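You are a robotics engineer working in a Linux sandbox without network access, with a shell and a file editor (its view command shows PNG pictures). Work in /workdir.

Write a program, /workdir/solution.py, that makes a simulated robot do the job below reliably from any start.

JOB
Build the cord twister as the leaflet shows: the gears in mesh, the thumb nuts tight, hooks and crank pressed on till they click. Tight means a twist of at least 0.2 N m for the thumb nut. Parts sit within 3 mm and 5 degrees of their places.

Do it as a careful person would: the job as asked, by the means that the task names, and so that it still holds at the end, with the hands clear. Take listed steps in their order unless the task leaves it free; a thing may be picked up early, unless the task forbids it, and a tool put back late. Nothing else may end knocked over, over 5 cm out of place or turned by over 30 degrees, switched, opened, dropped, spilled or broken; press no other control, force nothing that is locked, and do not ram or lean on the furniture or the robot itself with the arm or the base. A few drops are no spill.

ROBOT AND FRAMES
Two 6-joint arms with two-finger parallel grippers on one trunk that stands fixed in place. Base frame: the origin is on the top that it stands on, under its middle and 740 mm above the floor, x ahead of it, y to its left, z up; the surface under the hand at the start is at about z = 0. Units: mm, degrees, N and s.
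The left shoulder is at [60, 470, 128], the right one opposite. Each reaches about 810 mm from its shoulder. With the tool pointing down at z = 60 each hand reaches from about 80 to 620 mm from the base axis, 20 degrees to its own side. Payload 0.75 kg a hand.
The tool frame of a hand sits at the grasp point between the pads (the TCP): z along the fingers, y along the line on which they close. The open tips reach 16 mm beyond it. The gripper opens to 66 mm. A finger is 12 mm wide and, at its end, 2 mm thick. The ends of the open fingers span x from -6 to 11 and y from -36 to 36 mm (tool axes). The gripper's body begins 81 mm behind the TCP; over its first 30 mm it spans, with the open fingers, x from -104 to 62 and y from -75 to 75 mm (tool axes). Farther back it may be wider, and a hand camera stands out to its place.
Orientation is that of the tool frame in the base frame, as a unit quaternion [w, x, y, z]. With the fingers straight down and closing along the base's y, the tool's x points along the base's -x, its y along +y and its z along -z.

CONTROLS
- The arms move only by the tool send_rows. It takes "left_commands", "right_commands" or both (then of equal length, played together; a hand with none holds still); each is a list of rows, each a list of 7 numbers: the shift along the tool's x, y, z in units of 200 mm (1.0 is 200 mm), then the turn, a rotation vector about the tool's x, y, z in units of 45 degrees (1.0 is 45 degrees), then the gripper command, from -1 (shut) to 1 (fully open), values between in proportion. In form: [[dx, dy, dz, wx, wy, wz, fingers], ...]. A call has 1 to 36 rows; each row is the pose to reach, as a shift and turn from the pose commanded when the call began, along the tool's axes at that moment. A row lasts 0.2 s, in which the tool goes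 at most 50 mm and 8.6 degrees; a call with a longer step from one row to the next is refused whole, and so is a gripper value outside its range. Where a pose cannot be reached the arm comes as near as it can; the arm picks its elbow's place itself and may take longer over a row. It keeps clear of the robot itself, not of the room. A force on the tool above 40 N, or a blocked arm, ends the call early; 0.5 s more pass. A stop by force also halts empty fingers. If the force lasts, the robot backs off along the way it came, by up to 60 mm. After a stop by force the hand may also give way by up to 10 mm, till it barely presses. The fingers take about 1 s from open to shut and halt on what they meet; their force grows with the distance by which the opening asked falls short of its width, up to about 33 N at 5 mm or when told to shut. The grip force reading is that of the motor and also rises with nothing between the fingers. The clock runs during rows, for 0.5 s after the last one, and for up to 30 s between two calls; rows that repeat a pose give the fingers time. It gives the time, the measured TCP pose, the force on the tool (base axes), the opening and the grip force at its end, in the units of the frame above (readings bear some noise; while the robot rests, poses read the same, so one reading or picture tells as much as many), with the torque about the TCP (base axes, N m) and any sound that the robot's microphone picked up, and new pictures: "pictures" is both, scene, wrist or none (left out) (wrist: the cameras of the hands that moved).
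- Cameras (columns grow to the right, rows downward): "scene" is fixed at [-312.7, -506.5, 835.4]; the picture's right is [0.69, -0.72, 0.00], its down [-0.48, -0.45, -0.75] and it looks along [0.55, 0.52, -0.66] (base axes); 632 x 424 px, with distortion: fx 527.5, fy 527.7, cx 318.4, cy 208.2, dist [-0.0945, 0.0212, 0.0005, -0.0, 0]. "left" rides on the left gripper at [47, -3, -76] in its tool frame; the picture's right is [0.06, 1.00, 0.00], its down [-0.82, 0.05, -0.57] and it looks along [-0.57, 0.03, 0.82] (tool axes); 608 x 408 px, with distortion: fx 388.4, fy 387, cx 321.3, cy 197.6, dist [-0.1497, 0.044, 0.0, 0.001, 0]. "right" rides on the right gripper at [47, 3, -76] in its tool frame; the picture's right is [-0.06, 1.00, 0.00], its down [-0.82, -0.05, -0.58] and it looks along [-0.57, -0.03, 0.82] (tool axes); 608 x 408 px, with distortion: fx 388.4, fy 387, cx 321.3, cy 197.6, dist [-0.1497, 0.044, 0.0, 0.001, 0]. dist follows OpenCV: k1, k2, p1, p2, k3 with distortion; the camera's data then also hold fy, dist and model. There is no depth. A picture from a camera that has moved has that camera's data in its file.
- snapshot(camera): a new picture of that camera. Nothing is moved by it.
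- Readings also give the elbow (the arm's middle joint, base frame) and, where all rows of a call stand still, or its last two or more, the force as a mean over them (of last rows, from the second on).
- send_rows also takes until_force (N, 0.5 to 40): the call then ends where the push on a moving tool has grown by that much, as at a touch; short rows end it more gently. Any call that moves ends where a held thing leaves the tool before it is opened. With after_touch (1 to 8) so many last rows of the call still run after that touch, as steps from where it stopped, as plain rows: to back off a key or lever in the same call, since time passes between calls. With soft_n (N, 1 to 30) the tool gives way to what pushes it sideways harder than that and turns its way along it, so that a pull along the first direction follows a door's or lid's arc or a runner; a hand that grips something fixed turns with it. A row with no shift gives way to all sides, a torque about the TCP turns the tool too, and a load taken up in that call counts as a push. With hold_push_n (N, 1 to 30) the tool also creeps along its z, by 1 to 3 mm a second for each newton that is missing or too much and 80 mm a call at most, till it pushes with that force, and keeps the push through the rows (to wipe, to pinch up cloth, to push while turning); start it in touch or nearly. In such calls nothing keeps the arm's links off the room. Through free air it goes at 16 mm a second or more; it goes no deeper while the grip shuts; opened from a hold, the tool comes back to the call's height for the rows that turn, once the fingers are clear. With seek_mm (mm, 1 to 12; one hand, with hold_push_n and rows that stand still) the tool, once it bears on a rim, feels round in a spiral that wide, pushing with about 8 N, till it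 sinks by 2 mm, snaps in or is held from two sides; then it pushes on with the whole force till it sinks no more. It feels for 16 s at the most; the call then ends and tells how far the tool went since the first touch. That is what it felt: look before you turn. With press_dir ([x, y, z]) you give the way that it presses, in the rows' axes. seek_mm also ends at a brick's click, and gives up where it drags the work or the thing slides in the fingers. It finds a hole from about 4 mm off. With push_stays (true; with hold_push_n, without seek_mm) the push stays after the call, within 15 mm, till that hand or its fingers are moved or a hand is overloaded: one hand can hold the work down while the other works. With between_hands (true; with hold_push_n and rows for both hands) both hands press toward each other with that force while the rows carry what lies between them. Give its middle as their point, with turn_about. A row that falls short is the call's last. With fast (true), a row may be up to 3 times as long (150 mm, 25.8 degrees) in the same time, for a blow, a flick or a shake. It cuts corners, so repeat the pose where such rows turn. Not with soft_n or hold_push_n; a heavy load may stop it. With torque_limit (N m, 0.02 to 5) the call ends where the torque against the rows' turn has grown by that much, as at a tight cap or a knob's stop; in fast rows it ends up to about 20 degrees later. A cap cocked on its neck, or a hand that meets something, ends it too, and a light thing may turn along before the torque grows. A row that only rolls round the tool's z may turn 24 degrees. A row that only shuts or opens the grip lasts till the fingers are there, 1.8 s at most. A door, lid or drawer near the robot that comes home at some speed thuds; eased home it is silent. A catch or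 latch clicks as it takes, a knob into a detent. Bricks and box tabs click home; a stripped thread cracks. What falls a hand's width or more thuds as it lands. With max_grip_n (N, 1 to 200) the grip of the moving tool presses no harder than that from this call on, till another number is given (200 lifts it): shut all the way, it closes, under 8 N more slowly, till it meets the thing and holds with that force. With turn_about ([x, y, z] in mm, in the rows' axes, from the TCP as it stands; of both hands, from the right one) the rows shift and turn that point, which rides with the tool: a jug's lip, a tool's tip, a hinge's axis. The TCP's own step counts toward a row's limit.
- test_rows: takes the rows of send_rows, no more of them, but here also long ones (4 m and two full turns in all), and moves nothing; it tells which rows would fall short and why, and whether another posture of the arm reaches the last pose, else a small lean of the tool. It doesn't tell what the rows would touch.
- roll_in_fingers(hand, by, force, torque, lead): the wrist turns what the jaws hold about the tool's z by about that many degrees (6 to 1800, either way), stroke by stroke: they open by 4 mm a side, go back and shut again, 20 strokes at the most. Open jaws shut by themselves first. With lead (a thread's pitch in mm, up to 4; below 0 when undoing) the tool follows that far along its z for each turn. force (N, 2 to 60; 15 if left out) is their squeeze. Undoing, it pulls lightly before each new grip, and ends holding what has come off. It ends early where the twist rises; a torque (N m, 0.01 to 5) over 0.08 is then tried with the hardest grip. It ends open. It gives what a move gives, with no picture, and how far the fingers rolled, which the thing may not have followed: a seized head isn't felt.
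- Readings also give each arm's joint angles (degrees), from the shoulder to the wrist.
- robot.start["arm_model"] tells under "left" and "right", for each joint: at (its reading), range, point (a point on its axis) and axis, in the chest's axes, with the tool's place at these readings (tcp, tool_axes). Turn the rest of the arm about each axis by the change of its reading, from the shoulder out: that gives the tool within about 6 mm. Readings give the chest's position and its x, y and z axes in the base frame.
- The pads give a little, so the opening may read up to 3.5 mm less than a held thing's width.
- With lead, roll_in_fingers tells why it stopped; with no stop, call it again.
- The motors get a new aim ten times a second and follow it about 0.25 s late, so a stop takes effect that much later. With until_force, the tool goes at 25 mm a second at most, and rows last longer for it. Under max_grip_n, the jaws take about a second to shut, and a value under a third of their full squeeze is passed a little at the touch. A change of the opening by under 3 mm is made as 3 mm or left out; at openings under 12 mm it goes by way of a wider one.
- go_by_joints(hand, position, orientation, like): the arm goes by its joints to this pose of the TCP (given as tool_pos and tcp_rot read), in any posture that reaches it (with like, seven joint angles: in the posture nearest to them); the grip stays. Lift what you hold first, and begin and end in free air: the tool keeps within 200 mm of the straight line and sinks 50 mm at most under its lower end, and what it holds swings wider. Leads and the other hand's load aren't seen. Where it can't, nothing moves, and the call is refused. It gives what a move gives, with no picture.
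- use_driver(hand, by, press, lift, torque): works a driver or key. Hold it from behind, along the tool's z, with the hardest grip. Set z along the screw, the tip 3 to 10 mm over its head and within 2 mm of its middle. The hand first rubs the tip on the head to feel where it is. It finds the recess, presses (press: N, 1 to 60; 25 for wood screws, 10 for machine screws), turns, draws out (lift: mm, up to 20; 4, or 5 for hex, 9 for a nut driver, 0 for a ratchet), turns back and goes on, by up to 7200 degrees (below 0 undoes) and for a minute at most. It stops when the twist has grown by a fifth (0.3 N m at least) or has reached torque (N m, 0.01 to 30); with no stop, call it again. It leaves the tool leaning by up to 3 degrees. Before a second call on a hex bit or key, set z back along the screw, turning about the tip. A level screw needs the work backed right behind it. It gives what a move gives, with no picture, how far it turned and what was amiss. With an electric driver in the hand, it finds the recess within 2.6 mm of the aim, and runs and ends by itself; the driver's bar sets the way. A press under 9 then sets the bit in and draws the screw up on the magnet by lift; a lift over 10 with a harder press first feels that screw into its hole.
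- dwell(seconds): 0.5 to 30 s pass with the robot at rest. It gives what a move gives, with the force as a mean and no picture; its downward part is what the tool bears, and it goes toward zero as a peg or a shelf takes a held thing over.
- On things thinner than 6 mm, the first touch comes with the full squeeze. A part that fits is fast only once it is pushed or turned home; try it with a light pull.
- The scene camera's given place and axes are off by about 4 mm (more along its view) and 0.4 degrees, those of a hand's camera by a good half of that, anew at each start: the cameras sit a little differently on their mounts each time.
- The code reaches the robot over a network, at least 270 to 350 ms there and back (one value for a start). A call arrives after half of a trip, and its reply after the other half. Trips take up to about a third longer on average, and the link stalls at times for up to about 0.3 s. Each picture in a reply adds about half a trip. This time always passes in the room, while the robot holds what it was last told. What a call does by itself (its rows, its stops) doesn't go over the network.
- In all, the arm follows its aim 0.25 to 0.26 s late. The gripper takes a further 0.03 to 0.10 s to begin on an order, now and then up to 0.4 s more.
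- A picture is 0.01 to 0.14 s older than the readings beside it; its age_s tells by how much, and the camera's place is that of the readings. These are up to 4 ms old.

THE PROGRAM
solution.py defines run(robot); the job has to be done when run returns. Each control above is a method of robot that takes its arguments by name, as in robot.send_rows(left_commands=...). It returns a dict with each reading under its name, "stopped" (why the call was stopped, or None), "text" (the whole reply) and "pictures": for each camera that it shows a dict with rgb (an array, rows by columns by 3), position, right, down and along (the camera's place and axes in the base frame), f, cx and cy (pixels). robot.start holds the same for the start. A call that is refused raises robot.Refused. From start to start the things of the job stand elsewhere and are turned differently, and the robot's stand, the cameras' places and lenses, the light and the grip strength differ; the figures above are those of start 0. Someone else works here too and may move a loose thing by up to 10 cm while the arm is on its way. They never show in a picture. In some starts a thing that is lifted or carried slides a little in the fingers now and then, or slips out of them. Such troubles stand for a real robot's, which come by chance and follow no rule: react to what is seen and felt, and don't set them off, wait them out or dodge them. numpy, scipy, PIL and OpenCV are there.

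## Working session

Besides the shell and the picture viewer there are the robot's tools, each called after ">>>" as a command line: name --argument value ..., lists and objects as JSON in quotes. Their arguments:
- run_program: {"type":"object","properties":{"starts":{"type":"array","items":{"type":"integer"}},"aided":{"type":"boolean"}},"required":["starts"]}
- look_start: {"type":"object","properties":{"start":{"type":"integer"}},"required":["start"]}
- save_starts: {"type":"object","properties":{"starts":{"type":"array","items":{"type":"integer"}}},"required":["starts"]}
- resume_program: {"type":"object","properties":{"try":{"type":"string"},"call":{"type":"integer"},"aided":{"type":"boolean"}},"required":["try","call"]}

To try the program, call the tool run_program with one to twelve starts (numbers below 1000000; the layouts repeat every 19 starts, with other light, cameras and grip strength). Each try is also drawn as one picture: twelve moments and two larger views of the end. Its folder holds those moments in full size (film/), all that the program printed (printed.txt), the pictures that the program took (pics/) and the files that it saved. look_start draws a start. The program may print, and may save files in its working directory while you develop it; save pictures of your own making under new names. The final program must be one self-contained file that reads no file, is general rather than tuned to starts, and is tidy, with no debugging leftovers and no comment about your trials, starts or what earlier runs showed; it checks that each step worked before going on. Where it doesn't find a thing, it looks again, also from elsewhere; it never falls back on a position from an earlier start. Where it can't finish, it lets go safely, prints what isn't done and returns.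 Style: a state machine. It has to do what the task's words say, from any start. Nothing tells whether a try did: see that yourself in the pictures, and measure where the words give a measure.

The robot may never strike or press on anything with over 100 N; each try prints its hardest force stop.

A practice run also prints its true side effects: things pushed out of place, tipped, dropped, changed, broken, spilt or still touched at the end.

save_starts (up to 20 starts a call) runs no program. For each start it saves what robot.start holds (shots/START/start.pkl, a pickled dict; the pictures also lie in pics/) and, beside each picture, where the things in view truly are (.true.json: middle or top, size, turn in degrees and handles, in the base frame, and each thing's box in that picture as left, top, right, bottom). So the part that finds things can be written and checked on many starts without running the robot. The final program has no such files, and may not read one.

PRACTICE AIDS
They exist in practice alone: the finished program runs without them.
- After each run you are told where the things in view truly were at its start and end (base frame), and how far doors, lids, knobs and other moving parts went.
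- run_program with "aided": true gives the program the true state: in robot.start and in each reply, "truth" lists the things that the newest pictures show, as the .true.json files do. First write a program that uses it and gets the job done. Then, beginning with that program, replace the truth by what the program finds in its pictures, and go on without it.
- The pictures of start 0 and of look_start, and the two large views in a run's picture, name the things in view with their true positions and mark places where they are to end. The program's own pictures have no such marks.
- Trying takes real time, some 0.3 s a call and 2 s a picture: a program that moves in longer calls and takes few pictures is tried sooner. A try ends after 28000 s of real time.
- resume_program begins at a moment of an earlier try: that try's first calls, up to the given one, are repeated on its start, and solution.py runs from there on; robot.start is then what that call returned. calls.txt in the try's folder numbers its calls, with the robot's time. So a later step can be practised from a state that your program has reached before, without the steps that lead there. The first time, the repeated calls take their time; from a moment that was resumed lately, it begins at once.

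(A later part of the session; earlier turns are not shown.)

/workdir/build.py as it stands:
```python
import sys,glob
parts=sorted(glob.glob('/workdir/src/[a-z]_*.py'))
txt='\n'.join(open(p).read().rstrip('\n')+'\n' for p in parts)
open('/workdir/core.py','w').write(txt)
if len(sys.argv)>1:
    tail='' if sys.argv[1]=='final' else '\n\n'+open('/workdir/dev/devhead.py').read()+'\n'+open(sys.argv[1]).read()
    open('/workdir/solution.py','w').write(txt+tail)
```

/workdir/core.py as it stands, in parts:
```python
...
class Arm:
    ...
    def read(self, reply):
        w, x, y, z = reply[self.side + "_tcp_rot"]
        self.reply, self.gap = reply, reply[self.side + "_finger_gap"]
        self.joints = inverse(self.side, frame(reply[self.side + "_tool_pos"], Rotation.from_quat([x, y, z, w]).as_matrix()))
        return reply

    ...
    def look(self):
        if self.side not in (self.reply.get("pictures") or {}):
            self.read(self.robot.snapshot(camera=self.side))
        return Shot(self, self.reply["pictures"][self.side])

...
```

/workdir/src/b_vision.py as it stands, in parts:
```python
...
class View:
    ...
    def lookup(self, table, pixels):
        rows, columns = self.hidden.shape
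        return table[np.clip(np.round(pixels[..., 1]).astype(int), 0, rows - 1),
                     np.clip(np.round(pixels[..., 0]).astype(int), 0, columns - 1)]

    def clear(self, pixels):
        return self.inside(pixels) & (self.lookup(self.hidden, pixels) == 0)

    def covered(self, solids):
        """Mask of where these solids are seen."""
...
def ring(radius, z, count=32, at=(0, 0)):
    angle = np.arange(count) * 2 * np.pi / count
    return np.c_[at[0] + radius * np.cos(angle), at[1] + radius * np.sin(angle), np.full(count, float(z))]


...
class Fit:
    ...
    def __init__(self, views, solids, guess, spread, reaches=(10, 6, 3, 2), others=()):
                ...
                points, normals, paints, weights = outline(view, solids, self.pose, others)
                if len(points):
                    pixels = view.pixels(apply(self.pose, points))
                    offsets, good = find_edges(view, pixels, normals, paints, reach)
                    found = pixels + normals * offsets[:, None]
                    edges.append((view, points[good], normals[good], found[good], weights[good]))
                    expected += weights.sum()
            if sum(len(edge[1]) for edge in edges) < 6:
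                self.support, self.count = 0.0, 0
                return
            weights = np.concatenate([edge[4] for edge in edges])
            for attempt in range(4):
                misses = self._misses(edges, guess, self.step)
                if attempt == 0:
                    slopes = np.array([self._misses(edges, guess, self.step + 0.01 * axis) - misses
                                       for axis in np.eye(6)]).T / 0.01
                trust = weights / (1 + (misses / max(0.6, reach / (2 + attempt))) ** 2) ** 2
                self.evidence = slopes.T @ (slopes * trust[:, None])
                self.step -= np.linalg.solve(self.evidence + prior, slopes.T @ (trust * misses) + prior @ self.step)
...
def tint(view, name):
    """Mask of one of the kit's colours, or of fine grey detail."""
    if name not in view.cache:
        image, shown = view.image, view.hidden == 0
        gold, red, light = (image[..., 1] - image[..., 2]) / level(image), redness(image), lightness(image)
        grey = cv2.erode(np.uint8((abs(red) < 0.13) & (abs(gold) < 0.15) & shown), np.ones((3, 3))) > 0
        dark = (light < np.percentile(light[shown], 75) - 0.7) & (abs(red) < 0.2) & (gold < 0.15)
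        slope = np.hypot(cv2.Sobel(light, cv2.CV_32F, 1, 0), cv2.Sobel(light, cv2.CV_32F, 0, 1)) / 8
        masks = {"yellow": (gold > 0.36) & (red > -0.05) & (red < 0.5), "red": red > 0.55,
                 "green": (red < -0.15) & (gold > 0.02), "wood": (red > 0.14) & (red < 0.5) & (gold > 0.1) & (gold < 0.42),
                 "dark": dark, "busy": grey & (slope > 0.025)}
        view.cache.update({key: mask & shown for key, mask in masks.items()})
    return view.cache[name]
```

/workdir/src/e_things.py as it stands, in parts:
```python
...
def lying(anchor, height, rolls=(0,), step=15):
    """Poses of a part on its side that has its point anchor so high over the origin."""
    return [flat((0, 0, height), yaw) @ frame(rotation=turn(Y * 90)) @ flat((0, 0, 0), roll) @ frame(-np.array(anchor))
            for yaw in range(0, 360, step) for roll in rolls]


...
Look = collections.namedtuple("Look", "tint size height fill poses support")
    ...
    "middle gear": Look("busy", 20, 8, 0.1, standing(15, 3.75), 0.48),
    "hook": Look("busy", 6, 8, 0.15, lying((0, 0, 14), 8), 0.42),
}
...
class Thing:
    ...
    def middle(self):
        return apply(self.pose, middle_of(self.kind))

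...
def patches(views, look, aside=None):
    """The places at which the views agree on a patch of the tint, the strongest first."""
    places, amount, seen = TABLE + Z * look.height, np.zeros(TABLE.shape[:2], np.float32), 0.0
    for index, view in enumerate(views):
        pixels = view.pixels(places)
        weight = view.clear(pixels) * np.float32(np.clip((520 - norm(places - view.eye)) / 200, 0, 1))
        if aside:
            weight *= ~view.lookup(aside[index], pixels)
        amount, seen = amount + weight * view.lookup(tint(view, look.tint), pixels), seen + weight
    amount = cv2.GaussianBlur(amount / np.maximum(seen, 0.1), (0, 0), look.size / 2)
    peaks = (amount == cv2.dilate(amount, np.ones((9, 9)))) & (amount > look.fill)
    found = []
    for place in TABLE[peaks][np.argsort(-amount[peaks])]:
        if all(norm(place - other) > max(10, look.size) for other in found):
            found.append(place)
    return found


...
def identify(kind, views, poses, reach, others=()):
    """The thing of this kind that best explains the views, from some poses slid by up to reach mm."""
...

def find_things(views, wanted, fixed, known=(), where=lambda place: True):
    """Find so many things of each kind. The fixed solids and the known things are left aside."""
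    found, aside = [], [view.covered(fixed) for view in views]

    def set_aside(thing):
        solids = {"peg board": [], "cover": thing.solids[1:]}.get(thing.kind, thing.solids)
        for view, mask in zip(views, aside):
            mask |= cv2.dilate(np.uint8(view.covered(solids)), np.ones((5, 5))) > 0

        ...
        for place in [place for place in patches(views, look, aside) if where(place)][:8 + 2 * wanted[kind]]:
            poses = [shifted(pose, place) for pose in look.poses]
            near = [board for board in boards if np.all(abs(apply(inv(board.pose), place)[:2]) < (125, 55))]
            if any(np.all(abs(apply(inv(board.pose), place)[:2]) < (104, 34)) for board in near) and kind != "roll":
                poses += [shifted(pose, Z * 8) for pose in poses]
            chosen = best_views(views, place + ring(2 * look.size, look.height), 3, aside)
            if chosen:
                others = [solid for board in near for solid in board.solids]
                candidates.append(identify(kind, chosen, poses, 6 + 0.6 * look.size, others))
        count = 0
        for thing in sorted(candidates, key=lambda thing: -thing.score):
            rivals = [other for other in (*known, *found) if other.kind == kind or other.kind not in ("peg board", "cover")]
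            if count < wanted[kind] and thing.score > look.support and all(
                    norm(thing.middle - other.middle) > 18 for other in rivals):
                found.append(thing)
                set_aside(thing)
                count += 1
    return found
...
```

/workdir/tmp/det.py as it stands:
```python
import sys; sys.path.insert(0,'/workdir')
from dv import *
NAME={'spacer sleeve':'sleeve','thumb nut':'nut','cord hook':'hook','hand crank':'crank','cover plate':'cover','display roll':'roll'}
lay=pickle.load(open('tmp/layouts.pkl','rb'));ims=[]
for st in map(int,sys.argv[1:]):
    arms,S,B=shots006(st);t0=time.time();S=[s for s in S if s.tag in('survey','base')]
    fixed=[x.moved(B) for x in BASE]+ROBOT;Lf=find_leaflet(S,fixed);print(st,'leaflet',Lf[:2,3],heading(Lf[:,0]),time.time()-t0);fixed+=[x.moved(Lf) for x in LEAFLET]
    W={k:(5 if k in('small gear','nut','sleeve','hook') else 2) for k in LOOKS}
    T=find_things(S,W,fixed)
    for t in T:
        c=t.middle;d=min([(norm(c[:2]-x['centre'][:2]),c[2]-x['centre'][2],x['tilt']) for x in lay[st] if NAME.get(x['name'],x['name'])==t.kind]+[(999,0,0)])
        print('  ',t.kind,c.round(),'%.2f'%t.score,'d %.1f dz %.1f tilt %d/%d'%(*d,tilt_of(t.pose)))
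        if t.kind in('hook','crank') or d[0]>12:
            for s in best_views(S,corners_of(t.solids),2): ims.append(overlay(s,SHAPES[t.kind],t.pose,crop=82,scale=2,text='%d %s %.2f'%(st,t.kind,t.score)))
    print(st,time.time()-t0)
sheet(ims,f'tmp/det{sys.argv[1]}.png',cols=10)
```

View /workdir/tmp/det3.png

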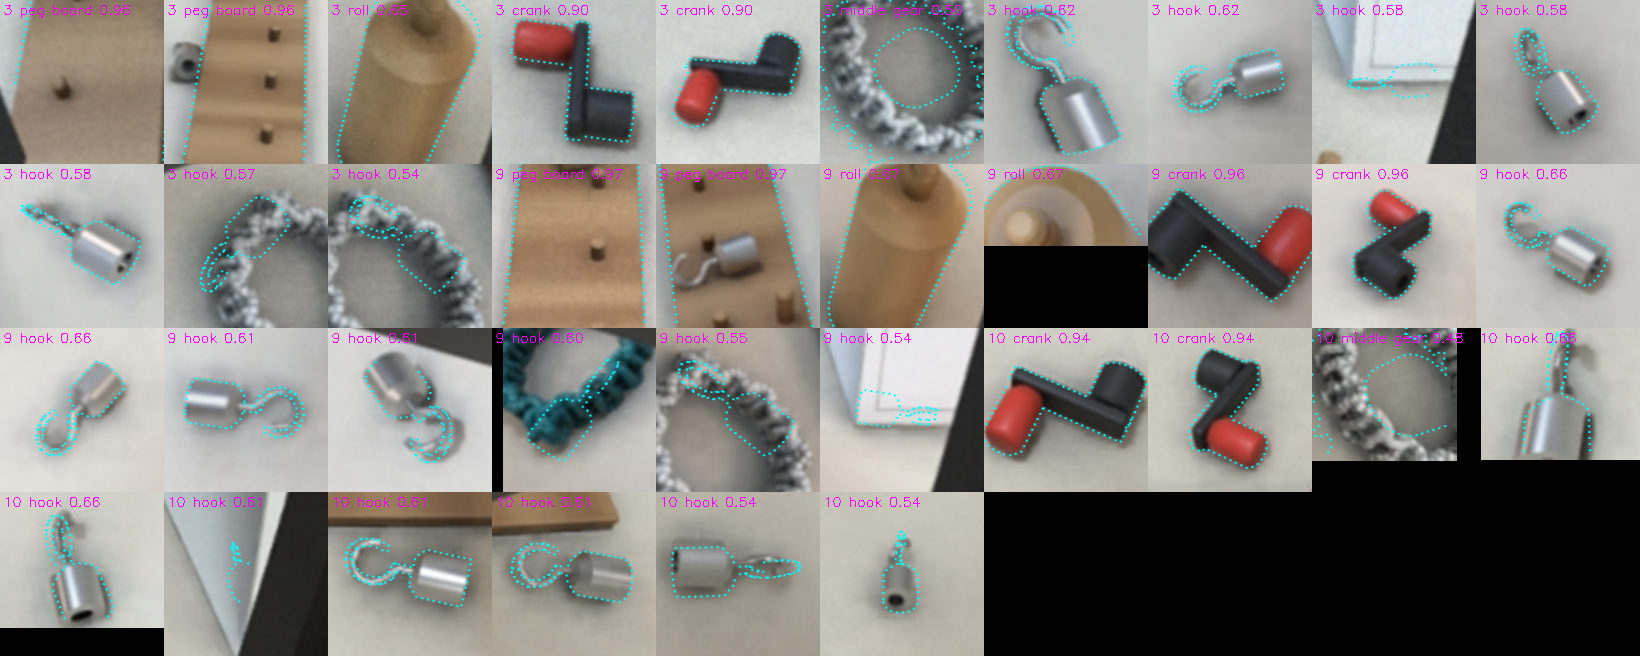

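```bash
cd /workdir && python3 - <<'E'
s=open('src/b_vision.py').read()
old=s[s.index('        masks = {"yellow"'):s.index("        view.cache.update")]
new='''        wood = (red > 0.14) & (red < 0.5) & (gold > 0.1) & (gold < 0.42)
        disc = cv2.getStructuringElement(cv2.MORPH_ELLIPSE, (41, 41))
        shaded = cv2.morphologyEx(cv2.blur(light, (3, 3)), cv2.MORPH_BLACKHAT, disc) > 0.2
        on_wood = cv2.morphologyEx(np.uint8(wood), cv2.MORPH_CLOSE, disc) > 0
        masks = {"yellow": (gold > 0.36) & (red > -0.05) & (red < 0.5), "red": red > 0.55, "wood": wood, "dark": dark,
                 "green": (red < -0.15) & (gold > 0.02), "busy": grey & ~dark & (slope > 0.025),
                 "steel": grey & ~dark & ((slope > 0.025) | shaded | on_wood), "rough": (slope > 0.025) | dark}
'''
s=s.replace(old,new)
open('src/b_vision.py','w').write(s)
s=open('src/e_things.py').read()
s=s.replace('"hook": Look("busy", 6, 8, 0.15, lying((0, 0, 14), 8), 0.42)','"hook": Look("steel", 6, 8, 0.2, lying((0, 0, 12), 8), 0.42)')
s=s.replace('''    amount = cv2.GaussianBlur(amount / np.maximum(seen, 0.1), (0, 0), look.size / 2)
''','''    share = amount / np.maximum(seen, 0.1)
    amount = cv2.GaussianBlur(share, (0, 0), look.size / 2)
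    if look.tint == "steel":
        amount -= 1.5 * cv2.GaussianBlur(share, (0, 0), 2 * look.size)
''')
s=s.replace('''                candidates.append(identify(kind, chosen, poses, 6 + 0.6 * look.size, others))
''','''                thing = identify(kind, chosen, poses, 6 + 0.6 * look.size, others)
                thing.raw = thing.score
                if kind == "hook":
                    thing.score *= 1 - 2 * clutter(thing.middle, chosen, [*fixed, *others, *(
                        solid for other in (*known, *found) for solid in other.solids)])
                candidates.append(thing)
''')
s=s.replace('''def find_things(''','''def clutter(place, views, explained):
    """The share of unexplained detail round a place."""
    around, rough = np.vstack([place + ring(radius, 0, 64) for radius in (28, 32, 36, 40)]), []
    for view in views:
        pixels = view.pixels(around)
        free = view.clear(pixels) & (view.lookup(cv2.dilate(np.uint8(view.covered(explained)), np.ones((9, 9))), pixels) == 0)
        rough += list(view.lookup(tint(view, "rough"), pixels)[free])
    return sum(rough) / (len(rough) + 1)


def find_things(''')
s=s.replace("        count = 0\n","        count = 0\n        if kind in ('hook', 'nut'): print([(t.middle[:2].round().tolist(), round(t.raw, 2), round(t.score, 2)) for t in candidates])\n")
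open('src/e_things.py','w').write(s)
E
python3 build.py; sed -i "s/print('  ',t.kind/if t.kind=='hook': print('  ',t.kind/" tmp/det.py
export OMP_NUM_THREADS=1 OPENBLAS_NUM_THREADS=1; (python3 tmp/det.py 3 9 10 >tmp/o1 & python3 tmp/det.py 14 18 >tmp/o2; wait) 2>&1 | tail; cat tmp/o1 tmp/o2 | sed 's/np.float64//g'
```

```text
3 leaflet [510. 238.] 0.0 1.783540964126587
[([389.0, 254.0], (0.93), (0.93)), ([123.0, 29.0], (0.86), (0.86)), ([288.0, 354.0], (0.78), (0.78)), ([299.0, -312.0], (0.49), (0.49))]
[([430.0, 65.0], (0.64), (0.63)), ([454.0, 148.0], (0.59), (0.57)), ([409.0, -143.0], (0.55), (0.51)), ([45.0, -26.0], (0.43), (0.34)), ([522.0, -388.0], (0.4), (0.26)), ([540.0, -395.0], (0.32), (0.18)), ([297.0, -371.0], (0.62), (0.32)), ([49.0, 4.0], (0.33), (0.27)), ([-25.0, 30.0], (0.47), (0.37)), ([164.0, 492.0], (0.28), (0.28)), ([19.0, 52.0], (0.35), (0.31)), ([-4.0, 47.0], (0.33), (0.29)), ([182.0, 428.0], (0.25), (0.25)), ([-27.0, 607.0], (0.42), (0.28)), ([322.0, -404.0], (0.61), (0.07)), ([477.0, -179.0], (0.34), (0.32)), ([324.0, -379.0], (0.57), (0.12)), ([215.0, -387.0], (0.47), (0.22))]
   hook [430.  65.   6.] 0.63 d 2.2 dz -1.6 tilt 90/93
   hook [454. 148.   7.] 0.57 d 2.4 dz -1.4 tilt 88/88
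   hook [ 409. -143.    6.] 0.51 d 1.4 dz 0.1 tilt 103/102
3 34.65760016441345
9 leaflet [492.  28.] -3.0000000000000004 1.6897785663604736
[([99.0, -13.0], (0.92), (0.92)), ([173.0, 83.0], (0.78), (0.78)), ([364.0, 350.0], (0.9), (0.9)), ([293.0, -312.0], (0.46), (0.46)), ([222.0, -312.0], (0.63), (0.63))]
[([423.0, -194.0], (0.65), (0.63)), ([122.0, 118.0], (0.61), (0.6)), ([521.0, -392.0], (0.36), (0.27)), ([47.0, -15.0], (0.46), (0.37)), ([119.0, 121.0], (0.66), (0.6)), ([39.0, -21.0], (0.34), (0.31)), ([-18.0, 30.0], (0.3), (0.2)), ([163.0, 490.0], (0.34), (0.34)), ([296.0, -370.0], (0.51), (0.26)), ([258.0, -195.0], (0.18), (0.18)), ([196.0, -200.0], (0.26), (0.26)), ([220.0, -398.0], (0.51), (0.33)), ([-28.0, 608.0], (0.44), (0.27)), ([184.0, 631.0], (0.45), (0.14)), ([329.0, 425.0], (0.38), (0.36)), ([287.0, 431.0], (0.41), (0.4)), ([42.0, 14.0], (0.29), (0.28)), ([203.0, -401.0], (0.38), (-0.01))]
   hook [ 423. -194.    8.] 0.63 d 5.7 dz -0.4 tilt 90/92
   hook [122. 118.   6.] 0.60 d 3.0 dz -1.7 tilt 90/91
9 33.1609468460083
10 leaflet [522.  82.] 3.0000000000000004 1.7593677043914795
[([191.0, 691.0], (0.28), (0.28)), ([62.0, 76.0], (0.9), (0.9)), ([116.0, 192.0], (0.87), (0.87)), ([364.0, 249.0], (0.72), (0.72)), ([305.0, -362.0], (0.48), (0.48)), ([398.0, -451.0], (0.39), (0.39)), ([18.0, 697.0], (0.38), (0.38)), ([162.0, 678.0], (0.13), (0.13)), ([130.0, 698.0], (0.05), (0.05)), ([60.0, 672.0], (0.12), (0.12))]
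[([128.0, -25.0], (0.68), (0.65)), ([530.0, -258.0], (0.6), (0.56)), ([358.0, -221.0], (0.61), (0.57)), ([44.0, -37.0], (0.34), (0.22)), ([330.0, -456.0], (0.63), (0.58)), ([48.0, -19.0], (0.31), (0.21)), ([156.0, 415.0], (0.3), (0.27)), ([169.0, 494.0], (0.36), (0.32)), ([8.0, 46.0], (0.3), (0.26)), ([404.0, -429.0], (0.83), (0.35)), ([618.0, -432.0], (0.23), (0.15)), ([177.0, 436.0], (0.26), (0.25)), ([696.0, -126.0], (0.49), (0.17)), ([587.0, -429.0], (0.45), (0.33)), ([575.0, -419.0], (0.46), (0.37)), ([139.0, 387.0], (0.35), (0.34))]
   hook [128. -25.   6.] 0.65 d 7.0 dz -1.8 tilt 90/93
   hook [ 330. -456.    8.] 0.58 d 238.4 dz -0.1 tilt 90/88
   hook [ 358. -221.    7.] 0.57 d 7.2 dz -0.7 tilt 90/88
   hook [ 530. -258.    7.] 0.56 d 8.2 dz -1.2 tilt 90/86
10 33.95607948303223
14 leaflet [510. 208.] -3.0000000000000004 1.7051491737365723
[([175.0, 114.0], (0.76), (0.76)), ([240.0, -1.0], (0.9), (0.9)), ([299.0, -64.0], (0.66), (0.66)), ([303.0, -308.0], (0.35), (0.35))]
[([106.0, 26.0], (0.61), (0.54)), ([46.0, -28.0], (0.48), (0.37)), ([424.0, 290.0], (0.7), (0.67)), ([425.0, -74.0], (0.36), (0.28)), ([532.0, -386.0], (0.35), (0.24)), ([524.0, -379.0], (0.31), (0.22)), ([578.0, 423.0], (0.45), (0.45)), ([420.0, 291.0], (0.38), (0.37)), ([325.0, -403.0], (0.56), (0.1)), ([33.0, 39.0], (0.25), (0.21)), ([19.0, -44.0], (0.38), (0.29)), ([310.0, -366.0], (0.45), (0.23)), ([297.0, -371.0], (0.51), (0.32)), ([228.0, -409.0], (0.57), (0.23)), ([51.0, -0.0], (0.32), (0.24)), ([355.0, 350.0], (0.3), (0.3)), ([-36.0, 606.0], (0.38), (0.26)), ([2.0, 44.0], (0.33), (0.33))]
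   hook [424. 290.   8.] 0.67 d 1.4 dz -0.2 tilt 90/95
   hook [106.  26.   9.] 0.54 d 2.3 dz 0.6 tilt 90/91
   hook [578. 423.   8.] 0.45 d 204.5 dz 0.1 tilt 90/88
14 36.16021919250488
18 leaflet [504. 154.] -3.0000000000000004 1.6905155181884766
[([518.0, 518.0], (0.91), (0.91)), ([214.0, 396.0], (0.85), (0.85)), ([436.0, -302.0], (0.23), (0.23)), ([59.0, 150.0], (0.97), (0.97)), ([303.0, -215.0], (0.4), (0.4)), ([233.0, -214.0], (0.44), (0.44)), ([399.0, -298.0], (0.38), (0.38))]
[([514.0, -114.0], (0.45), (0.37)), ([311.0, 377.0], (0.45), (0.45)), ([452.0, 39.0], (0.68), (0.62)), ([49.0, -31.0], (0.5), (0.34)), ([534.0, -383.0], (0.41), (0.01)), ([228.0, -452.0], (0.91), (0.08)), ([640.0, -407.0], (0.44), (-0.08)), ([178.0, 495.0], (0.28), (0.28)), ([496.0, -106.0], (0.49), (0.48)), ([535.0, -353.0], (0.59), (0.18)), ([533.0, -310.0], (0.33), (0.23)), ([335.0, -297.0], (0.52), (0.21)), ([399.0, -320.0], (0.6), (-0.01)), ([153.0, 413.0], (0.33), (0.32)), ([121.0, 381.0], (0.28), (0.28)), ([176.0, -307.0], (0.52), (0.37)), ([234.0, -309.0], (0.65), (0.37)), ([298.0, -278.0], (0.41), (0.24))]
   hook [452.  39.   7.] 0.62 d 6.9 dz -1.2 tilt 90/89
   hook [ 496. -106.    8.] 0.48 d 7.7 dz 0.2 tilt 90/91
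   hook [311. 377.  10.] 0.45 d 8.2 dz 1.5 tilt 90/92
18 33.03820061683655
```

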